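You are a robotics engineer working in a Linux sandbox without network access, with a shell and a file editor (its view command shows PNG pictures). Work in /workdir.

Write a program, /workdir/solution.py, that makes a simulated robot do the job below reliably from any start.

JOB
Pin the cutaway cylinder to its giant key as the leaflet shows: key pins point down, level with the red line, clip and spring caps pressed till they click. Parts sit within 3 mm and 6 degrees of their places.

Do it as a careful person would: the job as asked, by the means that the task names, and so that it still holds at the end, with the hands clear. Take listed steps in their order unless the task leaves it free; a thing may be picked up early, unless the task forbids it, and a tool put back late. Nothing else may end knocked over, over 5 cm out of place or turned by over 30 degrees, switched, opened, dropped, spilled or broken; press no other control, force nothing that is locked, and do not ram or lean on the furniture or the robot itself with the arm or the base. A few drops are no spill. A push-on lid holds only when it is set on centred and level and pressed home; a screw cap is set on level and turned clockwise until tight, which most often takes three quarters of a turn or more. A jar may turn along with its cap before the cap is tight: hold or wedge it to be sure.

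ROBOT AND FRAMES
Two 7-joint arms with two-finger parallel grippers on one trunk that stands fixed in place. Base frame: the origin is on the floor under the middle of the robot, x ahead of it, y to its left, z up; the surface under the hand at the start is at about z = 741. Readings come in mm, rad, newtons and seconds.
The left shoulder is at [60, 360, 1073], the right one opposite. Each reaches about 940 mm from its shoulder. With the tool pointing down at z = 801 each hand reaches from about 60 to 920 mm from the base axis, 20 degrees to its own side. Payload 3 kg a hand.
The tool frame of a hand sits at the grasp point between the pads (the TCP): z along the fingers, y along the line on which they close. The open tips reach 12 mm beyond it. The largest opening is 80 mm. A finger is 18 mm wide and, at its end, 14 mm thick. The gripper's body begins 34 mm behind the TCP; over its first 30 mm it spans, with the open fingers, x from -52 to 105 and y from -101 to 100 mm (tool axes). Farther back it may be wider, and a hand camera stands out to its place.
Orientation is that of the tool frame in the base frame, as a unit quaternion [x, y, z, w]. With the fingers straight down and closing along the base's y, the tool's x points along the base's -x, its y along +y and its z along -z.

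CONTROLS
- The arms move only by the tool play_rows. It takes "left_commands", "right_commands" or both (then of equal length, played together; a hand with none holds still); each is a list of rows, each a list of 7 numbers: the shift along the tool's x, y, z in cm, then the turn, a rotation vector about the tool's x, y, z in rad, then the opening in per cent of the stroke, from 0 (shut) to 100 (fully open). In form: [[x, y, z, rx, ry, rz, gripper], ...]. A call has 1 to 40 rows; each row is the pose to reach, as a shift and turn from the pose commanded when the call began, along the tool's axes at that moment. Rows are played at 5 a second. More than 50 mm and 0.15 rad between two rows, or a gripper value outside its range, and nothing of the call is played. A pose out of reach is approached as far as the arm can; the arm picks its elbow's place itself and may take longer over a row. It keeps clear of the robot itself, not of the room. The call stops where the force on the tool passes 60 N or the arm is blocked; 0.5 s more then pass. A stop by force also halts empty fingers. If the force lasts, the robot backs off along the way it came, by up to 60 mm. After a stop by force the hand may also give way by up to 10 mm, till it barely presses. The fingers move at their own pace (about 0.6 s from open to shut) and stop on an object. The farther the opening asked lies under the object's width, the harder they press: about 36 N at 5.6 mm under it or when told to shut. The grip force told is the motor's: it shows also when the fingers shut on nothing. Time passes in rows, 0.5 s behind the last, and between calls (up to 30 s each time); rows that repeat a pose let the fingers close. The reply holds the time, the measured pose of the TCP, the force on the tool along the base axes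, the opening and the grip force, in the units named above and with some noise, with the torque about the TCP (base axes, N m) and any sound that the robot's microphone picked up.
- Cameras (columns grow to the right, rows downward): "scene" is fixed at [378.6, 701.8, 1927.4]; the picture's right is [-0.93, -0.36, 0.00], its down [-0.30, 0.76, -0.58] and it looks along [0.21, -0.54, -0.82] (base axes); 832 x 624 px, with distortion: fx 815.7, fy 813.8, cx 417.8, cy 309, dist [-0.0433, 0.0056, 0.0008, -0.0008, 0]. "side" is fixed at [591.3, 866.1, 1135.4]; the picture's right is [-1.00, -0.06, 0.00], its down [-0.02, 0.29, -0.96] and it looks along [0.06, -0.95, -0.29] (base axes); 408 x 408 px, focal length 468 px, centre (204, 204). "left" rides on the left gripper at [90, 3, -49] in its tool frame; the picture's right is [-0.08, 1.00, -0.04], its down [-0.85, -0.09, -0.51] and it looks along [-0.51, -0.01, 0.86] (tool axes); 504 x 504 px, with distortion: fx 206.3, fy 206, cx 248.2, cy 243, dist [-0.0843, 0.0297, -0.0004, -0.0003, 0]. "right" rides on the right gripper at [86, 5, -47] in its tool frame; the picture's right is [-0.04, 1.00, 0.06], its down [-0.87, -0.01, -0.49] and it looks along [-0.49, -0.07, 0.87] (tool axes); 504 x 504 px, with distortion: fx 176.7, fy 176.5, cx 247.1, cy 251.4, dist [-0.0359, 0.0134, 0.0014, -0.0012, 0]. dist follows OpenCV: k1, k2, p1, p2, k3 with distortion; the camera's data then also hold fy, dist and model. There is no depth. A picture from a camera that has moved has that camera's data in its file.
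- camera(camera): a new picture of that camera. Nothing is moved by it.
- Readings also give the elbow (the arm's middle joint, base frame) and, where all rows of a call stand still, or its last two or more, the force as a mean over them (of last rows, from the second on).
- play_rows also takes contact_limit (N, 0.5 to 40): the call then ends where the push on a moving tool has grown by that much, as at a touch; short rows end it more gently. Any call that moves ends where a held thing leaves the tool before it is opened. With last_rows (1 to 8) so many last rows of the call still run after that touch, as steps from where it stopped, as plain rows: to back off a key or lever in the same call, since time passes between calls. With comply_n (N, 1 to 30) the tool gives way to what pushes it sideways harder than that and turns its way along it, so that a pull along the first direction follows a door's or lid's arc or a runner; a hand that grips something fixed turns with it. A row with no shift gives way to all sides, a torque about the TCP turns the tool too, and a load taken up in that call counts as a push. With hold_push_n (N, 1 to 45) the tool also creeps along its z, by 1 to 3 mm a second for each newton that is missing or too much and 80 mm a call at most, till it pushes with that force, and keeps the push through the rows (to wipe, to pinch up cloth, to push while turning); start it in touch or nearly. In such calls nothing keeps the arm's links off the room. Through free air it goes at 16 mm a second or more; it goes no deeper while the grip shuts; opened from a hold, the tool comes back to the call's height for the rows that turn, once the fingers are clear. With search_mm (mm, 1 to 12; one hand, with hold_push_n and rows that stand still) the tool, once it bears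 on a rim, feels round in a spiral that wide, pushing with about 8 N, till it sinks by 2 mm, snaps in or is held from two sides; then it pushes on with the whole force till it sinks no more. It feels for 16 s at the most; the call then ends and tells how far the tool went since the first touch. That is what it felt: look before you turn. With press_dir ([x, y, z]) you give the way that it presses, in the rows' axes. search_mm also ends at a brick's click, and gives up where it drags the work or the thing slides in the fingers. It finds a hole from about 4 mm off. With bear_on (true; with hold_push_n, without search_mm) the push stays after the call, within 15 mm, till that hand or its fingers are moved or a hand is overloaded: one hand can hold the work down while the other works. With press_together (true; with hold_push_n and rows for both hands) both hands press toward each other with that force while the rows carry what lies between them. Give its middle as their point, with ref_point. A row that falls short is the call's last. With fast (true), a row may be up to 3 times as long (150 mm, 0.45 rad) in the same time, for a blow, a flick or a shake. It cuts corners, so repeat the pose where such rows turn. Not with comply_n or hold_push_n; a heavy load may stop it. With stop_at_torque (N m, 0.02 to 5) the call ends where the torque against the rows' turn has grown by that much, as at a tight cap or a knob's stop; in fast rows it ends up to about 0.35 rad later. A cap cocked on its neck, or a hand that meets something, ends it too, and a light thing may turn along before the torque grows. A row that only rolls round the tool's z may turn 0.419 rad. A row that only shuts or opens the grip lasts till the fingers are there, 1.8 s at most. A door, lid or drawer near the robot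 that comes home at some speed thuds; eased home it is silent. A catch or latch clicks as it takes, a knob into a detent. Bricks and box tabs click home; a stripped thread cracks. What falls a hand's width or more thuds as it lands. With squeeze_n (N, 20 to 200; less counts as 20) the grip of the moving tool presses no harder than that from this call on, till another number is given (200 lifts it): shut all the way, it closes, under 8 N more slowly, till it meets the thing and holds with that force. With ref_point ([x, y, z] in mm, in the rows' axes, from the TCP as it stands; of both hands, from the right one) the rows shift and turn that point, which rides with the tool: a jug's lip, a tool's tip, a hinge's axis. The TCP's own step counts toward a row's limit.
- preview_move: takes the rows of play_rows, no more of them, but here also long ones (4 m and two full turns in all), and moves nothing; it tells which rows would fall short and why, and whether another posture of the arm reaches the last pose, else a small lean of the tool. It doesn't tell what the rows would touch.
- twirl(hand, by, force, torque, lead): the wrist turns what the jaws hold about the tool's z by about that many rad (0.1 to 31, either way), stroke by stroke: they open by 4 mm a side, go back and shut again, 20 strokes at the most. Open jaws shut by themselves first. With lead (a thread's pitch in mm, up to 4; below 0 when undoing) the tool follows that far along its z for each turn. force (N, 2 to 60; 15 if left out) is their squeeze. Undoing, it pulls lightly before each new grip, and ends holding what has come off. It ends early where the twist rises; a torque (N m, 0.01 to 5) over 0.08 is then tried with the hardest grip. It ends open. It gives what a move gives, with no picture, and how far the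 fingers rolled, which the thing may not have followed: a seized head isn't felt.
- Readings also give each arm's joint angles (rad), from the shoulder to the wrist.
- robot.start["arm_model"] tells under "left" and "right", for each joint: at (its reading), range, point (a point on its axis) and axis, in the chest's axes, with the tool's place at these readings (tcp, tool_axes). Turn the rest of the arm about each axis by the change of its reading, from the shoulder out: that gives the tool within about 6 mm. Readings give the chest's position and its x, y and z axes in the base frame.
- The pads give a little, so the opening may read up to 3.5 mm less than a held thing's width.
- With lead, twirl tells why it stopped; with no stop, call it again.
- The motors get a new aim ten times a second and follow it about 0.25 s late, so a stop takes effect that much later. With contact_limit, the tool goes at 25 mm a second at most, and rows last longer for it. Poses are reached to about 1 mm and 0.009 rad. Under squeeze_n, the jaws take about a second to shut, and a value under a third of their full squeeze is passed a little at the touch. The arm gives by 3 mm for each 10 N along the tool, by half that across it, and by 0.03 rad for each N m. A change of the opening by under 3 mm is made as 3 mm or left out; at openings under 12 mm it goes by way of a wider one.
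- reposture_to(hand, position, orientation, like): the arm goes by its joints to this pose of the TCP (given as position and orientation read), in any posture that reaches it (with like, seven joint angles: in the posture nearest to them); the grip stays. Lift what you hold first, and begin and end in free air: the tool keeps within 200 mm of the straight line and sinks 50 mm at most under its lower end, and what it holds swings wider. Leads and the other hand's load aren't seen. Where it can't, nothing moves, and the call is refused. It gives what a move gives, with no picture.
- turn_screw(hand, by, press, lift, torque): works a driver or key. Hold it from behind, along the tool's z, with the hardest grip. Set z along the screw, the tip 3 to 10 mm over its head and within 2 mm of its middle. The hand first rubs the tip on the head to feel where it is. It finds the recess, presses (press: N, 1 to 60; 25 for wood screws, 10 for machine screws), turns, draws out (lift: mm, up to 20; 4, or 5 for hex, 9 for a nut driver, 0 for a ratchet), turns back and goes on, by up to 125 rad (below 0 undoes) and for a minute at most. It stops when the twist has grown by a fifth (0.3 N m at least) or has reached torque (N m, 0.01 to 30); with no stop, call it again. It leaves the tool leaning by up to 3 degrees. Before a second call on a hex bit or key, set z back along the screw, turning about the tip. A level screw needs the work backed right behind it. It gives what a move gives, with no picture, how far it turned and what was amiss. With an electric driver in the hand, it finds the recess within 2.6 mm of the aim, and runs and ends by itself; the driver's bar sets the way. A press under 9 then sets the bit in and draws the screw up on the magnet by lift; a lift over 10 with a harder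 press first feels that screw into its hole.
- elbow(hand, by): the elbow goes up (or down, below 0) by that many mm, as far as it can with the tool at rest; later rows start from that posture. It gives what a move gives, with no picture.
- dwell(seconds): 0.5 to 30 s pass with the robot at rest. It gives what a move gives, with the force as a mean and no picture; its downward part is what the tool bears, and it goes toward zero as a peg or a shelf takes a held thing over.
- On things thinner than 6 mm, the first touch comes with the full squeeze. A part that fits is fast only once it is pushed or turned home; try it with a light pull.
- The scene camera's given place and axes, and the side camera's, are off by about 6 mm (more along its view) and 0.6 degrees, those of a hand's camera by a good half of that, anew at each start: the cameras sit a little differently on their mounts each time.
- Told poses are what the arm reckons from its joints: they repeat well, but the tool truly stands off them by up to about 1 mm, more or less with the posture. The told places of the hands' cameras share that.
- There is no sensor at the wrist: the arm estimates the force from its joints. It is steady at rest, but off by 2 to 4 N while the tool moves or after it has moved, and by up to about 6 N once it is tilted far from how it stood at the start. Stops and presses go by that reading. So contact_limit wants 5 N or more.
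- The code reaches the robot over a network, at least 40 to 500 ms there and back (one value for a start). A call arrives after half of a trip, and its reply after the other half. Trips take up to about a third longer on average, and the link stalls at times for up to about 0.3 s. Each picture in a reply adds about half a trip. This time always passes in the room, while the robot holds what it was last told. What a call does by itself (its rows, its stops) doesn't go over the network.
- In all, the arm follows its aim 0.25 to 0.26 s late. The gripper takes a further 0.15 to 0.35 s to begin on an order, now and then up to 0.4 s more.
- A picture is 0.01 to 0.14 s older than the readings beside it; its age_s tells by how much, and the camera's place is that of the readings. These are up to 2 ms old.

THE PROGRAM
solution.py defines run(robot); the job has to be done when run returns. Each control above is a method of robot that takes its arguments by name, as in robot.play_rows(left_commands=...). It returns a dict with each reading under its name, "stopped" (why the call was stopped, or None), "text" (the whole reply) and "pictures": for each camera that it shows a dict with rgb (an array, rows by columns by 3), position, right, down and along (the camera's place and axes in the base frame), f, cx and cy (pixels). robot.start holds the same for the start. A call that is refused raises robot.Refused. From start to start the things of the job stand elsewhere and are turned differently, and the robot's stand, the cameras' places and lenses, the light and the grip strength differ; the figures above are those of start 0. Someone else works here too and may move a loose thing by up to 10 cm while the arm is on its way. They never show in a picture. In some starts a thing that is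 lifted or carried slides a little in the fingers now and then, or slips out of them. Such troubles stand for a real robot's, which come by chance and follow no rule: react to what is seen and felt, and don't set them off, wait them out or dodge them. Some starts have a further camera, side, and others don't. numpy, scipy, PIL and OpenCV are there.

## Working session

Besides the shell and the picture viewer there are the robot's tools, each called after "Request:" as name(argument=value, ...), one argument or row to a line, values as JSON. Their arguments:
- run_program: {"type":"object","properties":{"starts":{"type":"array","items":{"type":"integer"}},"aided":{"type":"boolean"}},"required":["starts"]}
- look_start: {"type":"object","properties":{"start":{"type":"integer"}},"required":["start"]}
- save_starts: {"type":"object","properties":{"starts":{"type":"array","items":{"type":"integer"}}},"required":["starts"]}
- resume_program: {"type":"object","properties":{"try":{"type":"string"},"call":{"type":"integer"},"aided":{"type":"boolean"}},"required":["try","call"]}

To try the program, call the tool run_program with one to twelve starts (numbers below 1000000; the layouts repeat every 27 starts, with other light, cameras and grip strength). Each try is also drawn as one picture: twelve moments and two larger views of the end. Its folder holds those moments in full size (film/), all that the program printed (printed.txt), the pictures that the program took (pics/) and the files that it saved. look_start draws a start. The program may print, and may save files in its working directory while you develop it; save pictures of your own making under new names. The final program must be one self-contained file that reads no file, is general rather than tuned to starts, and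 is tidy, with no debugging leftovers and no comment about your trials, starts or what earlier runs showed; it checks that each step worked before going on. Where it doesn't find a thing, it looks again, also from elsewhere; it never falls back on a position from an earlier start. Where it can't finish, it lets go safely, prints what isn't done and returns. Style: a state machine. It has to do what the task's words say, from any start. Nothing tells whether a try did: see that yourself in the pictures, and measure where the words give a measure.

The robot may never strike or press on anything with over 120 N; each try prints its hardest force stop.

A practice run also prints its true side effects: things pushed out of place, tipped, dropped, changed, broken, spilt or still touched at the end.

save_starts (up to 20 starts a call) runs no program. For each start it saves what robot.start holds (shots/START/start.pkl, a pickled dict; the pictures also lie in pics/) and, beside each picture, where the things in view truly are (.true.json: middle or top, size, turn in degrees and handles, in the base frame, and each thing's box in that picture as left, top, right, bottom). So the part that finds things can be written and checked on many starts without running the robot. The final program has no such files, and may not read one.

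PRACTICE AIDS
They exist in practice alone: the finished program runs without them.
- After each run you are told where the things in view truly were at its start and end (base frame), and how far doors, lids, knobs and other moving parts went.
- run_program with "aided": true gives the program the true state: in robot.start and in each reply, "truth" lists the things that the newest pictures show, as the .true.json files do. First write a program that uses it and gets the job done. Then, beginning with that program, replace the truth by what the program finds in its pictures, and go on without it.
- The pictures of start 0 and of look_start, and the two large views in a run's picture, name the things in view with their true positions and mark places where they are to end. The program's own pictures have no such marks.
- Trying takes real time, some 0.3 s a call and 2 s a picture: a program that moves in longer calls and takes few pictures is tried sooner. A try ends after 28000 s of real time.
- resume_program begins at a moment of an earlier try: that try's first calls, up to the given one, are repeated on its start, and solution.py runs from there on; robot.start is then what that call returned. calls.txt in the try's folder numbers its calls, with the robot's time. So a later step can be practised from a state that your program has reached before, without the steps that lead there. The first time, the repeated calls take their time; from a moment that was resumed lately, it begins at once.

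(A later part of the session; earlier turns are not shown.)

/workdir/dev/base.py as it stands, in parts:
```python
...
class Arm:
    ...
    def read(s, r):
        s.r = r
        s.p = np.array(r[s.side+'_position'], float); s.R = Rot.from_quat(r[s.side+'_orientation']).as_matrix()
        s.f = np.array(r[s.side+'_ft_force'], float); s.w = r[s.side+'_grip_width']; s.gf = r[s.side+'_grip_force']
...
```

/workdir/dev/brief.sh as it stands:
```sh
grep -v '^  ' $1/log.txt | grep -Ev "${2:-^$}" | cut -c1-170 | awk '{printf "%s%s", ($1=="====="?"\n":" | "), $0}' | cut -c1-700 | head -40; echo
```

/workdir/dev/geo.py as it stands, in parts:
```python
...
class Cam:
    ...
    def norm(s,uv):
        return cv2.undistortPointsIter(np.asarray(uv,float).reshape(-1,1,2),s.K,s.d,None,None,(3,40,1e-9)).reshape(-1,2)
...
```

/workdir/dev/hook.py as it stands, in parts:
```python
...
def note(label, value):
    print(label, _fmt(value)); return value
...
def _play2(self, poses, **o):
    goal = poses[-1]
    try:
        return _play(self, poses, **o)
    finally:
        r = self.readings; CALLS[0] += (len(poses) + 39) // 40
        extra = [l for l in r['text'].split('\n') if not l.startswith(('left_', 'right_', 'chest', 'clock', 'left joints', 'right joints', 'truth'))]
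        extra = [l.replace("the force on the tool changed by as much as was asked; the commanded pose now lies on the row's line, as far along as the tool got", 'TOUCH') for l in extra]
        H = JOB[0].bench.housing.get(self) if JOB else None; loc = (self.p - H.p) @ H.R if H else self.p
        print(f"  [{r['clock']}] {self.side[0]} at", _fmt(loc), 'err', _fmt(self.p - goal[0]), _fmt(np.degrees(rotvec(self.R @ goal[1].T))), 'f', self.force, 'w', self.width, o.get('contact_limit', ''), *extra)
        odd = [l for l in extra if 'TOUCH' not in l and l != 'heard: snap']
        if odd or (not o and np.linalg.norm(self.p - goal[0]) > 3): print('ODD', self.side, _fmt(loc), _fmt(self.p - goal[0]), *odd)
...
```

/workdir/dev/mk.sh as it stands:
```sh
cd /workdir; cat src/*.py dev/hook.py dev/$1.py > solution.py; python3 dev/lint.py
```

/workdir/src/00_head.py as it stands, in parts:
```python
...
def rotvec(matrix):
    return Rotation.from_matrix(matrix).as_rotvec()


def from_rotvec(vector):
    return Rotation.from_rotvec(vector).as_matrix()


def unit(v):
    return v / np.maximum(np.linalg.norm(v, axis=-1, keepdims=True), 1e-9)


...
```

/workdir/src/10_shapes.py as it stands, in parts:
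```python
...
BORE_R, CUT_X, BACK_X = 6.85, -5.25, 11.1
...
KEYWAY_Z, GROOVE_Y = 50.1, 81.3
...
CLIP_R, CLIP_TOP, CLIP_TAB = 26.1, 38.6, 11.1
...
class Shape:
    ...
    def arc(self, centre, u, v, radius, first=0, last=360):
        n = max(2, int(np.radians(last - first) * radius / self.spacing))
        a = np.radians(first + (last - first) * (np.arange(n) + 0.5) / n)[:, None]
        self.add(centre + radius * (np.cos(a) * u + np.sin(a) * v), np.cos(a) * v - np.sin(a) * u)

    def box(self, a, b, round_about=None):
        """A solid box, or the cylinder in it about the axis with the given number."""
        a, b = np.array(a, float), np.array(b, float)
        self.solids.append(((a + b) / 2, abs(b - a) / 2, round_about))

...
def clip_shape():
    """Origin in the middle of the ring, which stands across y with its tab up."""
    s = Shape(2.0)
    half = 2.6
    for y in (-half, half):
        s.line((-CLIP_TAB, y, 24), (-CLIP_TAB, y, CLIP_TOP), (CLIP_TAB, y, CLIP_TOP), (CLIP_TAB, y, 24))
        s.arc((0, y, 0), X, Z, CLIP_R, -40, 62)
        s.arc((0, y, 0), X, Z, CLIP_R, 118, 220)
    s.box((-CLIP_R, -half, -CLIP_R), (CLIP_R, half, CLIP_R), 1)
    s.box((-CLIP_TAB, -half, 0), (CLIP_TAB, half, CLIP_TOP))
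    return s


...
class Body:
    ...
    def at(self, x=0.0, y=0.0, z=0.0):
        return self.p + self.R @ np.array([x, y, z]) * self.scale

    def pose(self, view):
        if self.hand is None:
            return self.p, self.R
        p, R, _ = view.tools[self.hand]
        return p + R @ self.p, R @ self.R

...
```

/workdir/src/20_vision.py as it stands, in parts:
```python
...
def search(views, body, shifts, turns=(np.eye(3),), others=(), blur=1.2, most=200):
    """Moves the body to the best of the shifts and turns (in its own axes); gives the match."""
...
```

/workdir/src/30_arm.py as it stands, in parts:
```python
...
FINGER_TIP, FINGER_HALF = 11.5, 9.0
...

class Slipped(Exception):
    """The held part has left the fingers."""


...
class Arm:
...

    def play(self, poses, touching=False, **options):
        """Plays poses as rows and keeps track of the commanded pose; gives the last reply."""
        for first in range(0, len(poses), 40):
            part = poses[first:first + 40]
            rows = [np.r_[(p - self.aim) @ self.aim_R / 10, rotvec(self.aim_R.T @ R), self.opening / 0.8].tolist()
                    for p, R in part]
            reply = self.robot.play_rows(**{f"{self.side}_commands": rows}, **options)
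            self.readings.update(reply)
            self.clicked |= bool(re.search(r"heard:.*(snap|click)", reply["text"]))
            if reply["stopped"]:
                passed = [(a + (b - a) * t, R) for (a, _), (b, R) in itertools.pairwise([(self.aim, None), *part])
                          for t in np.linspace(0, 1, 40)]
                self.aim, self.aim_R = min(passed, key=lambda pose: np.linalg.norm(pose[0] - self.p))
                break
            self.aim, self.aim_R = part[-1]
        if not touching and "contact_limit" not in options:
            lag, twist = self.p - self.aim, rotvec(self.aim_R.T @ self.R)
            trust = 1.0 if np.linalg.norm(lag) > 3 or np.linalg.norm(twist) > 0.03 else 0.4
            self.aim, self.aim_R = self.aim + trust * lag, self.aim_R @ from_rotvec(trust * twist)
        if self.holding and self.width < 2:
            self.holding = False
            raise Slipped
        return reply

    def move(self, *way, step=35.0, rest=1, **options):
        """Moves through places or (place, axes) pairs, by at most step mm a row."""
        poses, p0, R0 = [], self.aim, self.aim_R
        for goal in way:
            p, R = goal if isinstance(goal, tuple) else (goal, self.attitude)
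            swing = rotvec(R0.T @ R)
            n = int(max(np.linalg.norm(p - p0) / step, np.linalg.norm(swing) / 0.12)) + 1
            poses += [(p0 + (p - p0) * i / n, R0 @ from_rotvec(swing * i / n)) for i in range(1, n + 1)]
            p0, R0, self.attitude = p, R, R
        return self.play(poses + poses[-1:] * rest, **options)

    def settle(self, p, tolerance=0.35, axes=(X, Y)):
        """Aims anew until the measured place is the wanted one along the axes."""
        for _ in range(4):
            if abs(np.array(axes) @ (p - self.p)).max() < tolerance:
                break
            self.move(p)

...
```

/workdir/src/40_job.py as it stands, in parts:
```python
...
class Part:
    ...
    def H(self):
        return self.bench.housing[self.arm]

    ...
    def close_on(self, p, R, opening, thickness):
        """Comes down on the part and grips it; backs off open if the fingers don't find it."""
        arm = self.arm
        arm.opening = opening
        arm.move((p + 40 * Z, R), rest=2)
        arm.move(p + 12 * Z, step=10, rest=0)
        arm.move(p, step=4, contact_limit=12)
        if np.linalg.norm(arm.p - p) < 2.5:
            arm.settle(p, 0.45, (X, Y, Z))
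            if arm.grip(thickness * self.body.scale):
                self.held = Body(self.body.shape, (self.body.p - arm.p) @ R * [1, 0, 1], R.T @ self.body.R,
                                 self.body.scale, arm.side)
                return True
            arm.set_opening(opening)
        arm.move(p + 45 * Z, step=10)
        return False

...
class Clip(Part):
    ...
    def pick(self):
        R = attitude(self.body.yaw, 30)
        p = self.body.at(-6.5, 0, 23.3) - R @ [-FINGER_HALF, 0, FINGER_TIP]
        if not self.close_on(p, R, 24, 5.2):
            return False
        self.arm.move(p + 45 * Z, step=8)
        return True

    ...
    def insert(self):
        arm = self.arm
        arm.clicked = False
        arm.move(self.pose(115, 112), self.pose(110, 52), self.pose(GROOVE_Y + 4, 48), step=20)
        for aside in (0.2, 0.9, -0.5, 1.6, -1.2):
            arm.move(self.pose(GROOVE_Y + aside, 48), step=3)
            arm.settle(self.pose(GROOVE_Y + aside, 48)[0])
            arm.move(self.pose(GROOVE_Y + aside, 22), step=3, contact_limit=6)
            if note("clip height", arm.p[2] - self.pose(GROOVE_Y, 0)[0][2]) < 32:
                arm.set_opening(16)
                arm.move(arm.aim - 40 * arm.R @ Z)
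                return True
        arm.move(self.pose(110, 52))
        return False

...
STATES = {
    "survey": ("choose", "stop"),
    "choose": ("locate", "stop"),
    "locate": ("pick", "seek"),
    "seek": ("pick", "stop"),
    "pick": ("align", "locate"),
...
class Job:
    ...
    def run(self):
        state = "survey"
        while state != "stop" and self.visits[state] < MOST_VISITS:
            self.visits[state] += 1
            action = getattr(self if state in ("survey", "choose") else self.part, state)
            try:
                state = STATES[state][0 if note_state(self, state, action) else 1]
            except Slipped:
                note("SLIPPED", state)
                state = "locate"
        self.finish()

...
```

View /workdir/v/m.png

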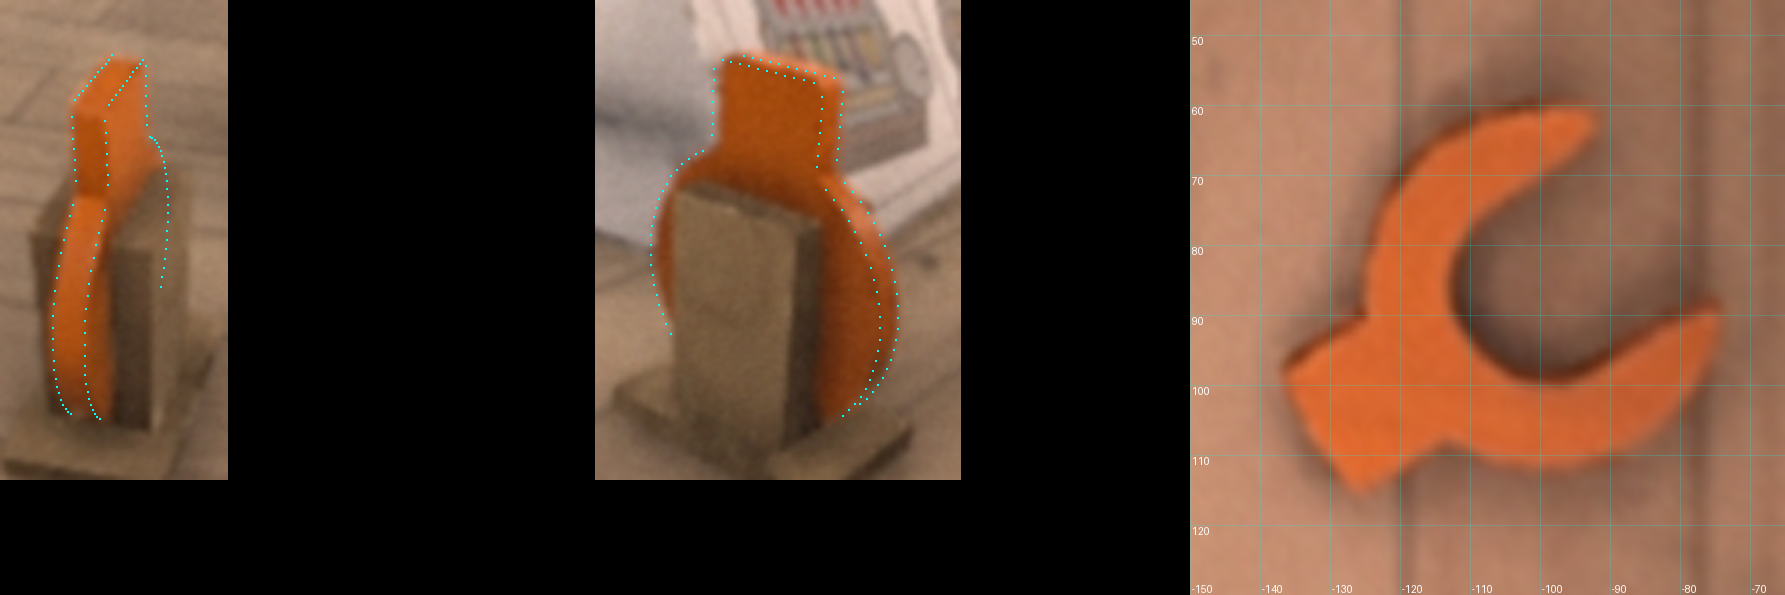

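```bash
cd /workdir && python3 - <<'EOF'
p='src/30_arm.py'; s=open(p).read()
i=s.index('    def play(self'); j=s.index('    def move(self')
s=s[:i]+'''    def play(self, poses, touching=False, **options):
        """Plays poses as rows and keeps track of the commanded pose, which the rows count from."""
        start = self.aim, self.aim_R
        for first in range(0, len(poses), 40):
            part = poses[first:first + 40]
            rows = [np.r_[(p - self.aim) @ self.aim_R / 10, rotvec(self.aim_R.T @ R), self.opening / 0.8].tolist()
                    for p, R in part]
            reply = self.robot.play_rows(**{f"{self.side}_commands": rows}, **options)
            self.readings.update(reply)
            self.clicked |= bool(re.search(r"heard:.*(snap|click)", reply["text"]))
            if not reply["stopped"]:
                self.aim, self.aim_R = part[-1]
                continue
            if "on the row's line" in reply["text"]:
                line = [(a + (b - a) * t, R) for (a, _), (b, R) in itertools.pairwise([(self.aim, None), *part])
                        for t in np.linspace(0, 1, 40)]
                self.aim, self.aim_R = min(line, key=lambda pose: np.linalg.norm(pose[0] - self.p))
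            else:
                self.aim, self.aim_R = self.p, self.R
            break
        if self.holding and self.width < 2:
            self.holding = False
            raise Slipped
        if touching or options:
            return
        lag, twist = self.p - self.aim, rotvec(self.aim_R.T @ self.R)
        astray = np.linalg.norm(lag) > 3 or np.linalg.norm(twist) > 0.03
        if "passed its limit" in reply["text"] or (astray and np.linalg.norm(self.force) > 15):
            self.play([(self.p + 10 * unit(start[0] - self.p), self.aim_R)] * 2, touching=True)
            raise Blocked
        trust = 1.0 if astray else 0.4
        self.aim, self.aim_R = self.aim + trust * lag, self.aim_R @ from_rotvec(trust * twist)

'''+s[j:]
s=s.replace('''        return self.play(poses + poses[-1:] * rest, **options)
''','''        self.play(poses + poses[-1:] * rest, **options)
        return np.linalg.norm(self.p - p0) < 2.5
''').replace('by at most step mm a row."""','by at most step mm a row; tells whether it got there."""')
s=s.replace('''            if abs(np.array(axes) @ (p - self.p)).max() < tolerance:
''','''            if not tolerance < abs(np.array(axes) @ (p - self.p)).max() < 2.5:
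''').replace("for _ in range(4):\n            if not tol","for _ in range(3):\n            if not tol")
s=s.replace('''class Slipped(Exception):''','''class Blocked(Exception):
    """The hand has met something where the way was thought free, and has backed off."""


class Slipped(Exception):''')
open(p,'w').write(s)

p='src/10_shapes.py'; s=open(p).read()
s=s.replace('''        s.arc((0, y, 0), X, Z, CLIP_R, -40, 62)
        s.arc((0, y, 0), X, Z, CLIP_R, 118, 220)
    s.box((-CLIP_R, -half, -CLIP_R), (CLIP_R, half, CLIP_R), 1)
    s.box((-CLIP_TAB, -half, 0), (CLIP_TAB, half, CLIP_TOP))
''','''        s.arc((0, y, 0), X, Z, CLIP_R, -46, 62)
        s.arc((0, y, 0), X, Z, CLIP_R, 118, 226)
        s.arc((0, y, 0), X, Z, 13.3, 0, 180)
        for side in (-1, 1):
            s.line((side * 13.3, y, 0), (side * 13.3, y, -11), (side * 15.7, y, -19))
    s.box((-CLIP_R, -half, -CLIP_R), (CLIP_R, half, CLIP_R), 1)
    s.box((-CLIP_TAB, -half, 0), (CLIP_TAB, half, CLIP_TOP))
''')
open(p,'w').write(s)

p='src/40_job.py'; s=open(p).read()
s=s.replace('''        arm.move(p, step=4, contact_limit=12)
        if np.linalg.norm(arm.p - p) < 2.5:
            arm.settle(p, 0.45, (X, Y, Z))
''','''        if arm.move(p, step=4, contact_limit=12):
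            arm.settle(p, 0.5, [Z])
''')
s=s.replace("self.body.at(-6.5, 0, 23.3)","self.body.at(-8.2, 0, 22.0)")
i=s.index("        arm.move(self.pose(115, 112)"); j=s.index("            if note(\"clip height\"")
s=s[:i]+'''        p, R = self.pose(GROOVE_Y, 0)
        finger = (p + R @ [-FINGER_HALF, 0, FINGER_TIP] - self.H.p) @ self.H.R @ X
        self.held.p = self.held.p + max(0, finger - CUT_X + 1.5) * self.held.R @ X
        arm.move(self.pose(GROOVE_Y + 5, 112), self.pose(GROOVE_Y + 4, 70), step=15)
        for aside in (0.2, 0.9, -0.5, 1.6, -1.2):
            if not arm.move(self.pose(GROOVE_Y + 3, 50), self.pose(GROOVE_Y + aside, 46), step=5, contact_limit=10):
                break
            arm.settle(self.pose(GROOVE_Y + aside, 46)[0], axes=[Y])
            arm.move(self.pose(GROOVE_Y + aside, 22), step=3, contact_limit=6)
'''+s[j:]
s=s.replace("        arm.move(self.pose(110, 52))\n        return False","        arm.move(self.pose(GROOVE_Y + 5, 112), step=10)\n        return False")
s=s.replace('''            except Slipped:''','''            except Blocked:
                note("BLOCKED", state)
                state = STATES[state][1]
            except Slipped:''')
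open(p,'w').write(s)
p='dev/hook.py'; s=open(p).read()
s=s.replace("'truth'))]","'truth', 'stops so far'))]")
open(p,'w').write(s)
EOF
sh dev/mk.sh full
```

```text
(no output)
```

Request:
run_program(
  starts=[3],
)

```text
start 3: the program ran to its end; ended at 873 s after 423 calls; force stops 0; side effects: none; picture: runs/013_start3/film.png
truly, at the start (base frame, mm): giant key middle [683.0, -277.0, 774.0], turned -94.0 degrees; red key pin middle [741.0, 326.0, 755.0], turned -94.0 degrees; driver pin middle [826.0, 320.0, 754.0], turned -94.0 degrees; green key pin middle [841.0, -379.0, 761.0], turned -94.0 degrees; driver pin middle [818.0, 188.0, 754.0], turned -94.0 degrees; blue key pin middle [815.0, 144.0, 757.0], turned -94.0 degrees; driver pin middle [821.0, 232.0, 754.0], turned -94.0 degrees; purple key pin middle [730.0, 149.0, 763.0], turned -94.0 degrees; driver pin middle [733.0, 193.0, 754.0], turned -94.0 degrees; yellow key pin middle [844.0, -335.0, 759.0], turned -94.0 degrees; driver pin middle [823.0, 276.0, 754.0], turned -94.0 degrees; spring cap middle [853.0, -203.0, 759.0], turned -94.0 degrees; spring cap middle [850.0, -247.0, 759.0], turned -94.0 degrees; spring cap middle [847.0, -291.0, 759.0], turned -94.0 degrees; spring cap middle [736.0, 238.0, 759.0], turned -94.0 degrees; spring cap middle [739.0, 282.0, 759.0], turned -94.0 degrees
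truly, at the end (base frame, mm): giant key middle [778.0, -47.0, 787.0], turned -94.0 degrees; red key pin middle [783.0, 36.0, 811.0], turned -119.0 degrees; driver pin middle [776.0, -63.0, 836.0], turned -156.0 degrees; green key pin middle [781.0, 11.0, 805.0], turned -36.0 degrees; driver pin middle [781.0, 11.0, 836.0], turned -148.0 degrees; blue key pin middle [780.0, -14.0, 809.0], turned -104.0 degrees; driver pin middle [780.0, -14.0, 836.0], turned -151.0 degrees; purple key pin middle [778.0, -39.0, 803.0], turned -153.0 degrees; driver pin middle [783.0, 36.0, 836.0], turned -121.0 degrees; yellow key pin middle [776.0, -63.0, 807.0], turned -35.0 degrees; driver pin middle [778.0, -39.0, 836.0], turned -153.0 degrees; spring cap middle [780.0, -14.0, 866.0], turned -33.0 degrees; spring cap middle [778.0, -39.0, 866.0], turned -23.0 degrees; spring cap middle [776.0, -64.0, 866.0], turned -35.0 degrees; spring cap middle [783.0, 36.0, 866.0], turned -154.0 degrees; spring cap middle [781.0, 11.0, 866.0], turned -153.0 degrees
```

```bash
cd /workdir; sh dev/brief.sh runs/013_start3 '^(rack|housing|calib)'
```

```text
===== clip left  call 38 shot 18 | clip 0.60 0.66 [110.96 219.65 30.61] | gauge 0.81 0.86 [-0.56 0.55 0.67] [-2.29 -0.02 0.82] [-0.01 -0.63 0.00] | clip height 22.08 | proud 0.84 [-4.70 2.30 14.90] | clip seat 0.77 [-0.00 81.92 59.03] [-0.00 0.25 0.00]
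===== key right  call 66 shot 23 | key 0.54 0.70 [-79.02 -314.52 36.19] | cuts red green blue purple yellow 0.56 0.68 | gauge 0.74 0.88 [0.11 0.23 0.08] [-0.02 -0.82 0.16] [-0.04 0.02 0.01] | key depth 8.72 | key depth 70.17 | key depth 143.79 | key seat 0.69 [0.01 -77.29 49.10]
===== green key pin right 25.0 call 92 shot 29 | grasp 9 0.23 4 | there 0.74 | gauge 0.72 0.84 [-0.11 0.03 -0.46] [1.55 0.04 0.60] [0.01 1.15 0.00] | entry 0 0 [-0.50 -0.14 -11.53] | deep -27.13 -27.02 | colour 0.04
===== yellow key pin right -50.0 call 112 shot 33 | grasp 3 0.23 4 | there 0.81 | gauge 0.75 0.85 [-0.45 -0.23 0.06] [0.90 -0.03 0.40] [-0.00 1.80 0.00] | entry 0 0 [-0.19 -0.04 -11.35] | deep -22.55 -22.51 | colour 0.05
===== purple key pin left -25.0 call 133 shot 37 | grasp 13 -0.03 4 | there 0.75 | gauge 0.84 0.87 [-0.22 0.20 0.31] [1.28 -0.01 0.18] [-0.00 0.58 -0.00] | entry 0 0 [-0.16 -0.14 -10.78] | deep -31.58 -31.62 | colour 0.04
===== red key pin left 50.0 call 153 shot 41 | grasp 3 -35.03 4 | there 0.65 | gauge 0.76 0.85 [-0.25 0.43 0.85] [0.38 0.02 0.85] [0.00 1.73 0.00] | entry 0 0 [0.25 0.01 -11.64] | deep -15.14 -15.12 | colour 0.06
===== blue key pin left 0.0 call 174 shot 45 | grasp 9 -50.01 4 | there 0.79 | gauge 0.82 0.87 [-0.11 -0.07 0.18] [1.04 0.00 0.15] [0.00 0.15 0.00] | entry 0 0 [0.40 0.12 -10.85] | deep -19.55 -19.82 | colour 0.01
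===== driver pin left 50.0 call 193 shot 49 | grasp 3 -35.03 4 | there 0.81 | gauge 0.64 0.82 [-0.37 0.11 0.81] [-0.38 0.08 1.18] [0.01 0.85 0.00] | entry 0 0 [-0.15 0.04 -4.99] | deep -11.79 -11.64 | colour 0.04
===== driver pin left 25.0 call 214 shot 53 | grasp 6 -0.01 4 | there 0.46 | gauge 0.76 0.82 [-0.28 0.14 0.73] [0.82 0.01 0.22] [0.00 1.21 0.00] | entry 0 0 [0.14 0.17 -5.20] | deep -12.60 -12.08 | colour 0.05
===== driver pin left 0.0 call 233 shot 57 | grasp 9 -0.01 4 | there 0.43 | gauge 0.65 0.86 [-0.18 -0.07 0.36] [0.74 0.01 0.34] [0.00 0.84 -0.00] | entry 0 0 [-0.13 0.10 -4.72] | deep -11.72 -12.14 | colour 0.04
===== driver pin left -25.0 call 252 shot 61 | grasp 13 -0.01 4 | there 0.40 | gauge 0.75 0.88 [-0.34 0.20 0.34] [0.76 0.03 0.36] [0.00 0.12 0.00] | entry 0 0 [-0.08 -0.26 -5.00] | deep -12.70 -12.16 | colour 0.04
===== driver pin left -50.0 call 273 shot 65 | grasp 17 -0.01 4 | there 0.45 | gauge 0.66 0.88 [-0.19 -0.01 -0.40] [0.99 0.06 -0.04] [0.00 0.36 0.00] | entry 0 0 [0.07 -0.19 -4.85] | deep -12.05 -11.93 | colour 0.05
===== spring cap right -50.0 call 293 shot 69 | grasp 3 0.23 4 | there 0.79 | gauge 0.65 0.82 [-0.14 -0.30 0.07] [1.94 0.06 0.55] [0.01 2.16 0.00] | entry 0 0 [-0.02 0.11 -4.76] | deep -17.66 -18.25 | proud 0.36 [-5.00 -1.40 13.90] | colour 0.02
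===== spring cap right -25.0 call 316 shot 73 | grasp 3 0.23 4 | there 0.79 | gauge 0.79 0.79 [-0.33 -0.11 0.05] [1.80 -0.03 0.35] [-0.00 2.81 -0.00] | entry 0 0 [0.32 -0.14 -4.64] | deep -19.34 -18.98 | proud 0.26 [-9.50 -2.90 25.50] | colour 0.02
===== spring cap right 0.0 call 341 shot 77 | grasp 7 0.23 4 | there 0.74 | gauge 0.71 0.82 [-0.58 -0.22 0.19] [1.63 -0.02 0.65] [-0.00 2.18 0.00] | entry 0 0 [0.06 0.46 -5.12] | deep -18.22 -18.27 | proud 0.16 [-4.20 -1.50 13.90] | colour 0.02
===== spring cap left 50.0 call 370 shot 81 | grasp 3 -0.03 4 | there 0.78 | gauge 0.67 0.81 [-0.08 0.13 0.86] [0.60 0.05 1.24] [0.01 2.58 0.00] | entry 0 0 [-0.37 0.08 -5.05] | deep -18.15 -18.00 | proud 0.71 [-5.30 2.20 25.90] | colour 0.03
===== spring cap left 25.0 call 395 shot 85 | grasp 6 -0.03 4 | there 0.81 | gauge 0.71 0.81 [-0.25 0.10 0.66] [0.14 -0.01 0.87] [-0.00 1.99 -0.00] | entry 0 0 [-0.57 -0.29 -5.16] | deep -19.16 -18.99 | proud 0.81 [-5.10 2.40 15.70] | colour 0.04 | All done
```

Request:
run_program(
  starts=[100,101,102,103,104,105,106,107],
)

```text
start 100: the program ran to its end; ended at 366 s after 237 calls; force stops 0; side effects: none; picture: runs/014_start100/film.png
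truly, at the start (base frame, mm): giant key middle [660.0, -315.0, 768.0], turned -96.0 degrees; red key pin middle [808.0, 104.0, 750.0], turned -96.0 degrees; driver pin middle [825.0, 274.0, 749.0], turned -102.0 degrees; green key pin middle [741.0, 282.0, 756.0], turned -96.0 degrees; driver pin middle [828.0, -292.0, 749.0], turned -96.0 degrees; blue key pin middle [819.0, -377.0, 752.0], turned -96.0 degrees; driver pin middle [817.0, 189.0, 749.0], turned -96.0 degrees; purple key pin middle [724.0, 113.0, 758.0], turned -96.0 degrees; driver pin middle [815.0, -419.0, 749.0], turned -96.0 degrees; yellow key pin middle [832.0, -250.0, 754.0], turned -96.0 degrees; driver pin middle [728.0, 155.0, 749.0], turned -96.0 degrees; spring cap middle [732.0, 197.0, 754.0], turned -96.0 degrees; spring cap middle [821.0, 231.0, 754.0], turned -96.0 degrees; spring cap middle [737.0, 240.0, 754.0], turned -96.0 degrees; spring cap middle [823.0, -335.0, 754.0], turned -96.0 degrees; spring cap middle [813.0, 146.0, 754.0], turned -96.0 degrees
truly, at the end (base frame, mm): giant key middle [763.0, -88.0, 781.0], turned -96.0 degrees; red key pin middle [772.0, -7.0, 804.0], turned -110.0 degrees; driver pin middle [825.0, 274.0, 749.0], turned -102.0 degrees; green key pin middle [769.0, -32.0, 799.0], turned -156.0 degrees; driver pin middle [828.0, -292.0, 749.0], turned -96.0 degrees; blue key pin middle [767.0, -56.0, 802.0], turned -38.0 degrees; driver pin middle [817.0, 189.0, 749.0], turned -96.0 degrees; purple key pin middle [765.0, -80.0, 797.0], turned -156.0 degrees; driver pin middle [790.0, -255.0, 740.0], turned 14.0 degrees; yellow key pin middle [762.0, -103.0, 800.0], turned -44.0 degrees; driver pin middle [728.0, 155.0, 749.0], turned -96.0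 degrees; spring cap middle [732.0, 197.0, 754.0], turned -96.0 degrees; spring cap middle [821.0, 231.0, 754.0], turned -96.0 degrees; spring cap middle [737.0, 240.0, 754.0], turned -96.0 degrees; spring cap middle [823.0, -335.0, 754.0], turned -96.0 degrees; spring cap middle [813.0, 146.0, 754.0], turned -96.0 degrees

start 101: the program ran to its end; ended at 719 s after 423 calls; force stops 0; side effects: none; picture: runs/014_start101/film.png
truly, at the start (base frame, mm): giant key middle [692.0, -241.0, 768.0], turned -90.0 degrees; red key pin middle [717.0, 363.0, 750.0], turned -90.0 degrees; driver pin middle [802.0, 363.0, 748.0], turned -90.0 degrees; green key pin middle [858.0, -202.0, 756.0], turned -90.0 degrees; driver pin middle [802.0, 319.0, 748.0], turned -90.0 degrees; blue key pin middle [716.0, 189.0, 752.0], turned -90.0 degrees; driver pin middle [802.0, 275.0, 748.0], turned -90.0 degrees; purple key pin middle [716.0, 232.0, 758.0], turned -90.0 degrees; driver pin middle [801.0, 232.0, 748.0], turned -90.0 degrees; yellow key pin middle [801.0, 188.0, 754.0], turned -90.0 degrees; driver pin middle [717.0, 320.0, 748.0], turned -90.0 degrees; spring cap middle [858.0, -158.0, 754.0], turned -90.0 degrees; spring cap middle [857.0, -289.0, 754.0], turned -90.0 degrees; spring cap middle [857.0, -245.0, 754.0], turned -90.0 degrees; spring cap middle [717.0, 276.0, 754.0], turned -90.0 degrees; spring cap middle [857.0, -332.0, 754.0], turned -90.0 degrees
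truly, at the end (base frame, mm): giant key middle [774.0, -6.0, 782.0], turned -90.0 degrees; red key pin middle [775.0, 76.0, 805.0], turned -150.0 degrees; driver pin middle [774.0, -22.0, 830.0], turned -144.0 degrees; green key pin middle [775.0, 52.0, 799.0], turned -32.0 degrees; driver pin middle [774.0, 3.0, 830.0], turned -146.0 degrees; blue key pin middle [774.0, 27.0, 803.0], turned -147.0 degrees; driver pin middle [774.0, 28.0, 830.0], turned -146.0 degrees; purple key pin middle [775.0, 3.0, 798.0], turned -151.0 degrees; driver pin middle [774.0, 52.0, 830.0], turned -145.0 degrees; yellow key pin middle [774.0, -22.0, 801.0], turned -103.0 degrees; driver pin middle [775.0, 77.0, 830.0], turned -111.0 degrees; spring cap middle [775.0, 52.0, 859.0], turned -31.0 degrees; spring cap middle [774.0, 3.0, 859.0], turned -34.0 degrees; spring cap middle [775.0, 28.0, 859.0], turned -31.0 degrees; spring cap middle [775.0, 77.0, 859.0], turned 161.0 degrees; spring cap middle [774.0, -22.0, 859.0], turned -33.0 degrees

start 102: the program ran to its end; ended at 780 s after 414 calls; force stops 0; side effects: none; picture: runs/014_start102/film.png
truly, at the start (base frame, mm): giant key middle [673.0, -260.0, 780.0], turned -89.0 degrees; red key pin middle [687.0, 302.0, 762.0], turned -89.0 degrees; driver pin middle [771.0, 348.0, 760.0], turned -89.0 degrees; green key pin middle [688.0, 213.0, 767.0], turned -89.0 degrees; driver pin middle [772.0, 303.0, 760.0], turned -89.0 degrees; blue key pin middle [686.0, 347.0, 764.0], turned -89.0 degrees; driver pin middle [772.0, 258.0, 760.0], turned -89.0 degrees; purple key pin middle [838.0, -306.0, 769.0], turned -89.0 degrees; driver pin middle [773.0, 213.0, 760.0], turned -89.0 degrees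; yellow key pin middle [688.0, 168.0, 766.0], turned -89.0 degrees; driver pin middle [773.0, 169.0, 760.0], turned -89.0 degrees; spring cap middle [837.0, -171.0, 765.0], turned -89.0 degrees; spring cap middle [837.0, -216.0, 765.0], turned -89.0 degrees; spring cap middle [838.0, -261.0, 765.0], turned -89.0 degrees; spring cap middle [687.0, 257.0, 765.0], turned -89.0 degrees; spring cap middle [839.0, -351.0, 765.0], turned -89.0 degrees
truly, at the end (base frame, mm): giant key middle [751.0, -24.0, 794.0], turned -89.0 degrees; red key pin middle [749.0, 61.0, 818.0], turned -115.0 degrees; driver pin middle [751.0, -41.0, 843.0], turned -144.0 degrees; green key pin middle [749.0, 36.0, 812.0], turned -146.0 degrees; driver pin middle [749.0, -15.0, 843.0], turned -144.0 degrees; blue key pin middle [750.0, 10.0, 816.0], turned -146.0 degrees; driver pin middle [749.0, 10.0, 843.0], turned -148.0 degrees; purple key pin middle [750.0, -15.0, 810.0], turned -11.0 degrees; driver pin middle [749.0, 36.0, 843.0], turned -167.0 degrees; yellow key pin middle [750.0, -40.0, 814.0], turned -144.0 degrees; driver pin middle [749.0, 61.0, 843.0], turned -85.0 degrees; spring cap middle [750.0, 35.0, 873.0], turned -30.0 degrees; spring cap middle [750.0, 10.0, 873.0], turned -31.0 degrees; spring cap middle [750.0, -15.0, 873.0], turned -35.0 degrees; spring cap middle [674.0, 139.0, 753.0], turned 72.0 degrees; spring cap middle [750.0, -41.0, 873.0], turned -30.0 degrees

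start 103: the program ran to its end; ended at 756 s after 432 calls; force stops 0; side effects: none; picture: runs/014_start103/film.png
truly, at the start (base frame, mm): giant key middle [664.0, -305.0, 776.0], turned -93.0 degrees; red key pin middle [792.0, 118.0, 758.0], turned -93.0 degrees; driver pin middle [802.0, 293.0, 756.0], turned -93.0 degrees; green key pin middle [826.0, -361.0, 764.0], turned -93.0 degrees; driver pin middle [800.0, 249.0, 756.0], turned -93.0 degrees; blue key pin middle [833.0, -230.0, 760.0], turned -93.0 degrees; driver pin middle [797.0, 205.0, 756.0], turned -93.0 degrees; purple key pin middle [710.0, 166.0, 766.0], turned -93.0 degrees; driver pin middle [715.0, 254.0, 756.0], turned -93.0 degrees; yellow key pin middle [795.0, 162.0, 762.0], turned -93.0 degrees; driver pin middle [708.0, 123.0, 756.0], turned -93.0 degrees; spring cap middle [717.0, 298.0, 762.0], turned -93.0 degrees; spring cap middle [831.0, -273.0, 762.0], turned -93.0 degrees; spring cap middle [828.0, -317.0, 762.0], turned -93.0 degrees; spring cap middle [712.0, 210.0, 762.0], turned -93.0 degrees; spring cap middle [823.0, -405.0, 762.0], turned -93.0 degrees
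truly, at the end (base frame, mm): giant key middle [757.0, -74.0, 789.0], turned -93.0 degrees; red key pin middle [761.0, 8.0, 813.0], turned -95.0 degrees; driver pin middle [756.0, -91.0, 838.0], turned -146.0 degrees; green key pin middle [759.0, -17.0, 807.0], turned -36.0 degrees; driver pin middle [758.0, -65.0, 838.0], turned -150.0 degrees; blue key pin middle [759.0, -40.0, 811.0], turned -36.0 degrees; driver pin middle [759.0, -41.0, 838.0], turned -132.0 degrees; purple key pin middle [757.0, -65.0, 805.0], turned -154.0 degrees; driver pin middle [760.0, -16.0, 838.0], turned -121.0 degrees; yellow key pin middle [756.0, -90.0, 809.0], turned -152.0 degrees; driver pin middle [761.0, 9.0, 838.0], turned -150.0 degrees; spring cap middle [760.0, -16.0, 867.0], turned -152.0 degrees; spring cap middle [759.0, -41.0, 867.0], turned -6.0 degrees; spring cap middle [757.0, -66.0, 867.0], turned 3.0 degrees; spring cap middle [761.0, 9.0, 867.0], turned -171.0 degrees; spring cap middle [756.0, -90.0, 867.0], turned -52.0 degrees

start 104: the program ran to its end; ended at 799 s after 428 calls; force stops 0; side effects: none; picture: runs/014_start104/film.png
truly, at the start (base frame, mm): giant key middle [648.0, -311.0, 778.0], turned -95.0 degrees; red key pin middle [794.0, 152.0, 760.0], turned -95.0 degrees; driver pin middle [809.0, -371.0, 758.0], turned -95.0 degrees; green key pin middle [705.0, 117.0, 765.0], turned -95.0 degrees; driver pin middle [716.0, 244.0, 758.0], turned -95.0 degrees; blue key pin middle [805.0, 279.0, 762.0], turned -95.0 degrees; driver pin middle [797.0, 195.0, 758.0], turned -95.0 degrees; purple key pin middle [713.0, 202.0, 767.0], turned -95.0 degrees; driver pin middle [790.0, 110.0, 758.0], turned -95.0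 degrees; yellow key pin middle [801.0, 237.0, 764.0], turned -95.0 degrees; driver pin middle [816.0, -286.0, 758.0], turned -95.0 degrees; spring cap middle [820.0, -244.0, 763.0], turned -95.0 degrees; spring cap middle [709.0, 160.0, 763.0], turned -95.0 degrees; spring cap middle [812.0, -329.0, 763.0], turned -95.0 degrees; spring cap middle [720.0, 287.0, 763.0], turned -95.0 degrees; spring cap middle [805.0, -413.0, 763.0], turned -95.0 degrees
truly, at the end (base frame, mm): giant key middle [749.0, -82.0, 790.0], turned -95.0 degrees; red key pin middle [755.0, -3.0, 814.0], turned -152.0 degrees; driver pin middle [747.0, -98.0, 838.0], turned -70.0 degrees; green key pin middle [752.0, -26.0, 808.0], turned -150.0 degrees; driver pin middle [755.0, -2.0, 837.0], turned -123.0 degrees; blue key pin middle [751.0, -50.0, 812.0], turned -155.0 degrees; driver pin middle [751.0, -50.0, 838.0], turned -152.0 degrees; purple key pin middle [749.0, -75.0, 806.0], turned -150.0 degrees; driver pin middle [753.0, -26.0, 838.0], turned -110.0 degrees; yellow key pin middle [746.0, -99.0, 810.0], turned -149.0 degrees; driver pin middle [749.0, -75.0, 838.0], turned -75.0 degrees; spring cap middle [751.0, -50.0, 866.0], turned -38.0 degrees; spring cap middle [755.0, -2.0, 866.0], turned -152.0 degrees; spring cap middle [749.0, -74.0, 866.0], turned -38.0 degrees; spring cap middle [753.0, -26.0, 866.0], turned -153.0 degrees; spring cap middle [747.0, -98.0, 866.0], turned -7.0 degrees

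start 105: the program ran to its end; ended at 774 s after 406 calls; force stops 0; side effects: none; picture: runs/014_start105/film.png
truly, at the start (base frame, mm): giant key middle [661.0, -299.0, 780.0], turned -94.0 degrees; red key pin middle [721.0, 260.0, 761.0], turned -94.0 degrees; driver pin middle [809.0, 298.0, 760.0], turned -94.0 degrees; green key pin middle [712.0, 128.0, 767.0], turned -94.0 degrees; driver pin middle [806.0, 254.0, 760.0], turned -94.0 degrees; blue key pin middle [724.0, 304.0, 763.0], turned -94.0 degrees; driver pin middle [803.0, 210.0, 760.0], turned -94.0 degrees; purple key pin middle [718.0, 216.0, 769.0], turned -94.0 degrees; driver pin middle [800.0, 166.0, 760.0], turned -94.0 degrees; yellow key pin middle [715.0, 172.0, 765.0], turned -94.0 degrees; driver pin middle [796.0, 122.0, 760.0], turned -94.0 degrees; spring cap middle [832.0, -225.0, 765.0], turned -94.0 degrees; spring cap middle [829.0, -269.0, 765.0], turned -94.0 degrees; spring cap middle [826.0, -313.0, 765.0], turned -94.0 degrees; spring cap middle [822.0, -357.0, 765.0], turned -94.0 degrees; spring cap middle [819.0, -401.0, 765.0], turned -94.0 degrees
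truly, at the end (base frame, mm): giant key middle [758.0, -69.0, 793.0], turned -94.0 degrees; red key pin middle [764.0, 14.0, 817.0], turned -153.0 degrees; driver pin middle [756.0, -85.0, 842.0], turned -149.0 degrees; green key pin middle [761.0, -11.0, 811.0], turned -150.0 degrees; driver pin middle [758.0, -60.0, 842.0], turned -151.0 degrees; blue key pin middle [760.0, -36.0, 815.0], turned -152.0 degrees; driver pin middle [760.0, -35.0, 842.0], turned -148.0 degrees; purple key pin middle [758.0, -60.0, 809.0], turned -152.0 degrees; driver pin middle [762.0, -10.0, 842.0], turned -124.0 degrees; yellow key pin middle [757.0, -85.0, 813.0], turned -151.0 degrees; driver pin middle [763.0, 14.0, 842.0], turned -94.0 degrees; spring cap middle [764.0, 14.0, 871.0], turned -34.0 degrees; spring cap middle [762.0, -11.0, 871.0], turned -32.0 degrees; spring cap middle [760.0, -36.0, 871.0], turned -40.0 degrees; spring cap middle [758.0, -60.0, 871.0], turned -37.0 degrees; spring cap middle [757.0, -85.0, 871.0], turned -35.0 degrees

start 106: the program ran to its end; ended at 696 s after 418 calls; force stops 0; side effects: none; picture: runs/014_start106/film.png
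truly, at the start (base frame, mm): giant key middle [678.0, -203.0, 784.0], turned -87.0 degrees; red key pin middle [845.0, -242.0, 766.0], turned -87.0 degrees; driver pin middle [679.0, 228.0, 764.0], turned -87.0 degrees; green key pin middle [675.0, 314.0, 772.0], turned -87.0 degrees; driver pin middle [758.0, 361.0, 764.0], turned -87.0 degrees; blue key pin middle [673.0, 357.0, 768.0], turned -87.0 degrees; driver pin middle [763.0, 232.0, 764.0], turned -87.0 degrees; purple key pin middle [671.0, 401.0, 774.0], turned -87.0 degrees; driver pin middle [762.0, 275.0, 764.0], turned -87.0 degrees; yellow key pin middle [756.0, 404.0, 770.0], turned -87.0 degrees; driver pin middle [843.0, -199.0, 764.0], turned -87.0 degrees; spring cap middle [839.0, -112.0, 770.0], turned -87.0 degrees; spring cap middle [841.0, -155.0, 770.0], turned -87.0 degrees; spring cap middle [760.0, 318.0, 770.0], turned -87.0 degrees; spring cap middle [677.0, 271.0, 770.0], turned -87.0 degrees; spring cap middle [847.0, -285.0, 770.0], turned -87.0 degrees
truly, at the end (base frame, mm): giant key middle [748.0, 37.0, 797.0], turned -87.0 degrees; red key pin middle [743.0, 119.0, 821.0], turned -13.0 degrees; driver pin middle [744.0, 118.0, 845.0], turned -114.0 degrees; green key pin middle [744.0, 93.0, 815.0], turned -145.0 degrees; driver pin middle [747.0, 45.0, 845.0], turned -112.0 degrees; blue key pin middle [746.0, 70.0, 819.0], turned -147.0 degrees; driver pin middle [745.0, 93.0, 845.0], turned -98.0 degrees; purple key pin middle [747.0, 45.0, 813.0], turned -147.0 degrees; driver pin middle [746.0, 69.0, 845.0], turned -117.0 degrees; yellow key pin middle [748.0, 20.0, 817.0], turned -175.0 degrees; driver pin middle [748.0, 20.0, 845.0], turned -61.0 degrees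; spring cap middle [746.0, 69.0, 874.0], turned -52.0 degrees; spring cap middle [747.0, 45.0, 874.0], turned -54.0 degrees; spring cap middle [745.0, 94.0, 874.0], turned -148.0 degrees; spring cap middle [744.0, 118.0, 874.0], turned -147.0 degrees; spring cap middle [748.0, 21.0, 874.0], turned -31.0 degrees

start 107: the program ran to its end; ended at 715 s after 427 calls; force stops 0; side effects: none; picture: runs/014_start107/film.png
truly, at the start (base frame, mm): giant key middle [667.0, -231.0, 767.0], turned -90.0 degrees; red key pin middle [685.0, 242.0, 748.0], turned -90.0 degrees; driver pin middle [832.0, -322.0, 746.0], turned -90.0 degrees; green key pin middle [685.0, 197.0, 754.0], turned -90.0 degrees; driver pin middle [770.0, 332.0, 746.0], turned -90.0 degrees; blue key pin middle [685.0, 332.0, 750.0], turned -90.0 degrees; driver pin middle [770.0, 287.0, 746.0], turned -90.0 degrees; purple key pin middle [685.0, 287.0, 756.0], turned -90.0 degrees; driver pin middle [770.0, 242.0, 746.0], turned -90.0 degrees; yellow key pin middle [770.0, 377.0, 752.0], turned -90.0 degrees; driver pin middle [770.0, 198.0, 746.0], turned -90.0 degrees; spring cap middle [831.0, -143.0, 752.0], turned -90.0 degrees; spring cap middle [832.0, -188.0, 752.0], turned -90.0 degrees; spring cap middle [832.0, -233.0, 752.0], turned -90.0 degrees; spring cap middle [832.0, -277.0, 752.0], turned -90.0 degrees; spring cap middle [685.0, 376.0, 752.0], turned -90.0 degrees
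truly, at the end (base frame, mm): giant key middle [746.0, 5.0, 781.0], turned -90.0 degrees; red key pin middle [746.0, 90.0, 805.0], turned -123.0 degrees; driver pin middle [746.0, -12.0, 830.0], turned -65.0 degrees; green key pin middle [746.0, 65.0, 799.0], turned -148.0 degrees; driver pin middle [745.0, 14.0, 830.0], turned -135.0 degrees; blue key pin middle [746.0, 39.0, 803.0], turned -149.0 degrees; driver pin middle [746.0, 38.0, 830.0], turned -148.0 degrees; purple key pin middle [746.0, 14.0, 797.0], turned -146.0 degrees; driver pin middle [745.0, 65.0, 830.0], turned -143.0 degrees; yellow key pin middle [746.0, -12.0, 801.0], turned -140.0 degrees; driver pin middle [746.0, 90.0, 830.0], turned -92.0 degrees; spring cap middle [746.0, 64.0, 860.0], turned -38.0 degrees; spring cap middle [746.0, 39.0, 860.0], turned 0.0 degrees; spring cap middle [746.0, 14.0, 860.0], turned -30.0 degrees; spring cap middle [746.0, -12.0, 860.0], turned -32.0 degrees; spring cap middle [746.0, 90.0, 860.0], turned -146.0 degrees
```

```bash
cd /workdir; cat > dev/odd.sh <<'EOF'
for d in "$@"; do echo "## $d"; grep -E '^(=====|ODD|FAILED|SLIPPED|BLOCKED|Not done|All done|entry)' $d/log.txt | grep -v '^entry 0 0' | awk '$1=="====="{h=$0;next}{if(h!="" && $1!="All"){print h;h=""};print "  " $0}' | cut -c1-175 | head -${N:-12}; done
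EOF
sh dev/odd.sh runs/014_*
```

```text
## runs/014_start100
===== yellow key pin right -50.0 call 113 shot 33
  ODD right [85.05 -186.63 67.95] [-0.12 -0.61 0.11] stopped in row 5 (right hand): the held thing left the tool; the commanded pose is now the measured one
  SLIPPED pick
===== driver pin right -50.0 call 202 shot 50
  ODD right [23.33 -129.89 204.75] [14.26 -83.39 30.82] heard: thud stopped in row 13 (right hand): the held thing left the tool; the commanded pose is now the measured one
  SLIPPED align
===== driver pin right -50.0 call 211 shot 51
  FAILED pick call 219 shot 52
===== driver pin right -50.0 call 219 shot 52
  FAILED pick call 228 shot 53
===== driver pin right -50.0 call 228 shot 53
  FAILED pick call 236 shot 54
## runs/014_start101
  All done
## runs/014_start102
===== spring cap left 50.0 call 390 shot 85
  ODD left [-17.20 103.79 203.99] [-17.89 51.66 14.21] heard: thud stopped in row 11 (left hand): the held thing left the tool; the commanded pose is now the measured one
  SLIPPED align
===== spring cap left 50.0 call 399 shot 86
  FAILED locate call 403 shot 88
  FAILED seek call 413 shot 93
  Not done: spring cap
## runs/014_start103
===== spring cap left 25.0 call 396 shot 85
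  entry -1 0 [-1.65 0.08 -1.56]
  entry 1 0 [0.68 0.46 -0.26]
  entry 0 1 [-0.25 1.05 -0.76]
  entry 0 -1 [0.04 -0.79 -5.06]
  All done
## runs/014_start104
===== spring cap left 25.0 call 394 shot 85
  entry -1 0 [-1.70 -0.34 -4.99]
  All done
## runs/014_start105
  All done
## runs/014_start106
  All done
## runs/014_start107
  All done
```

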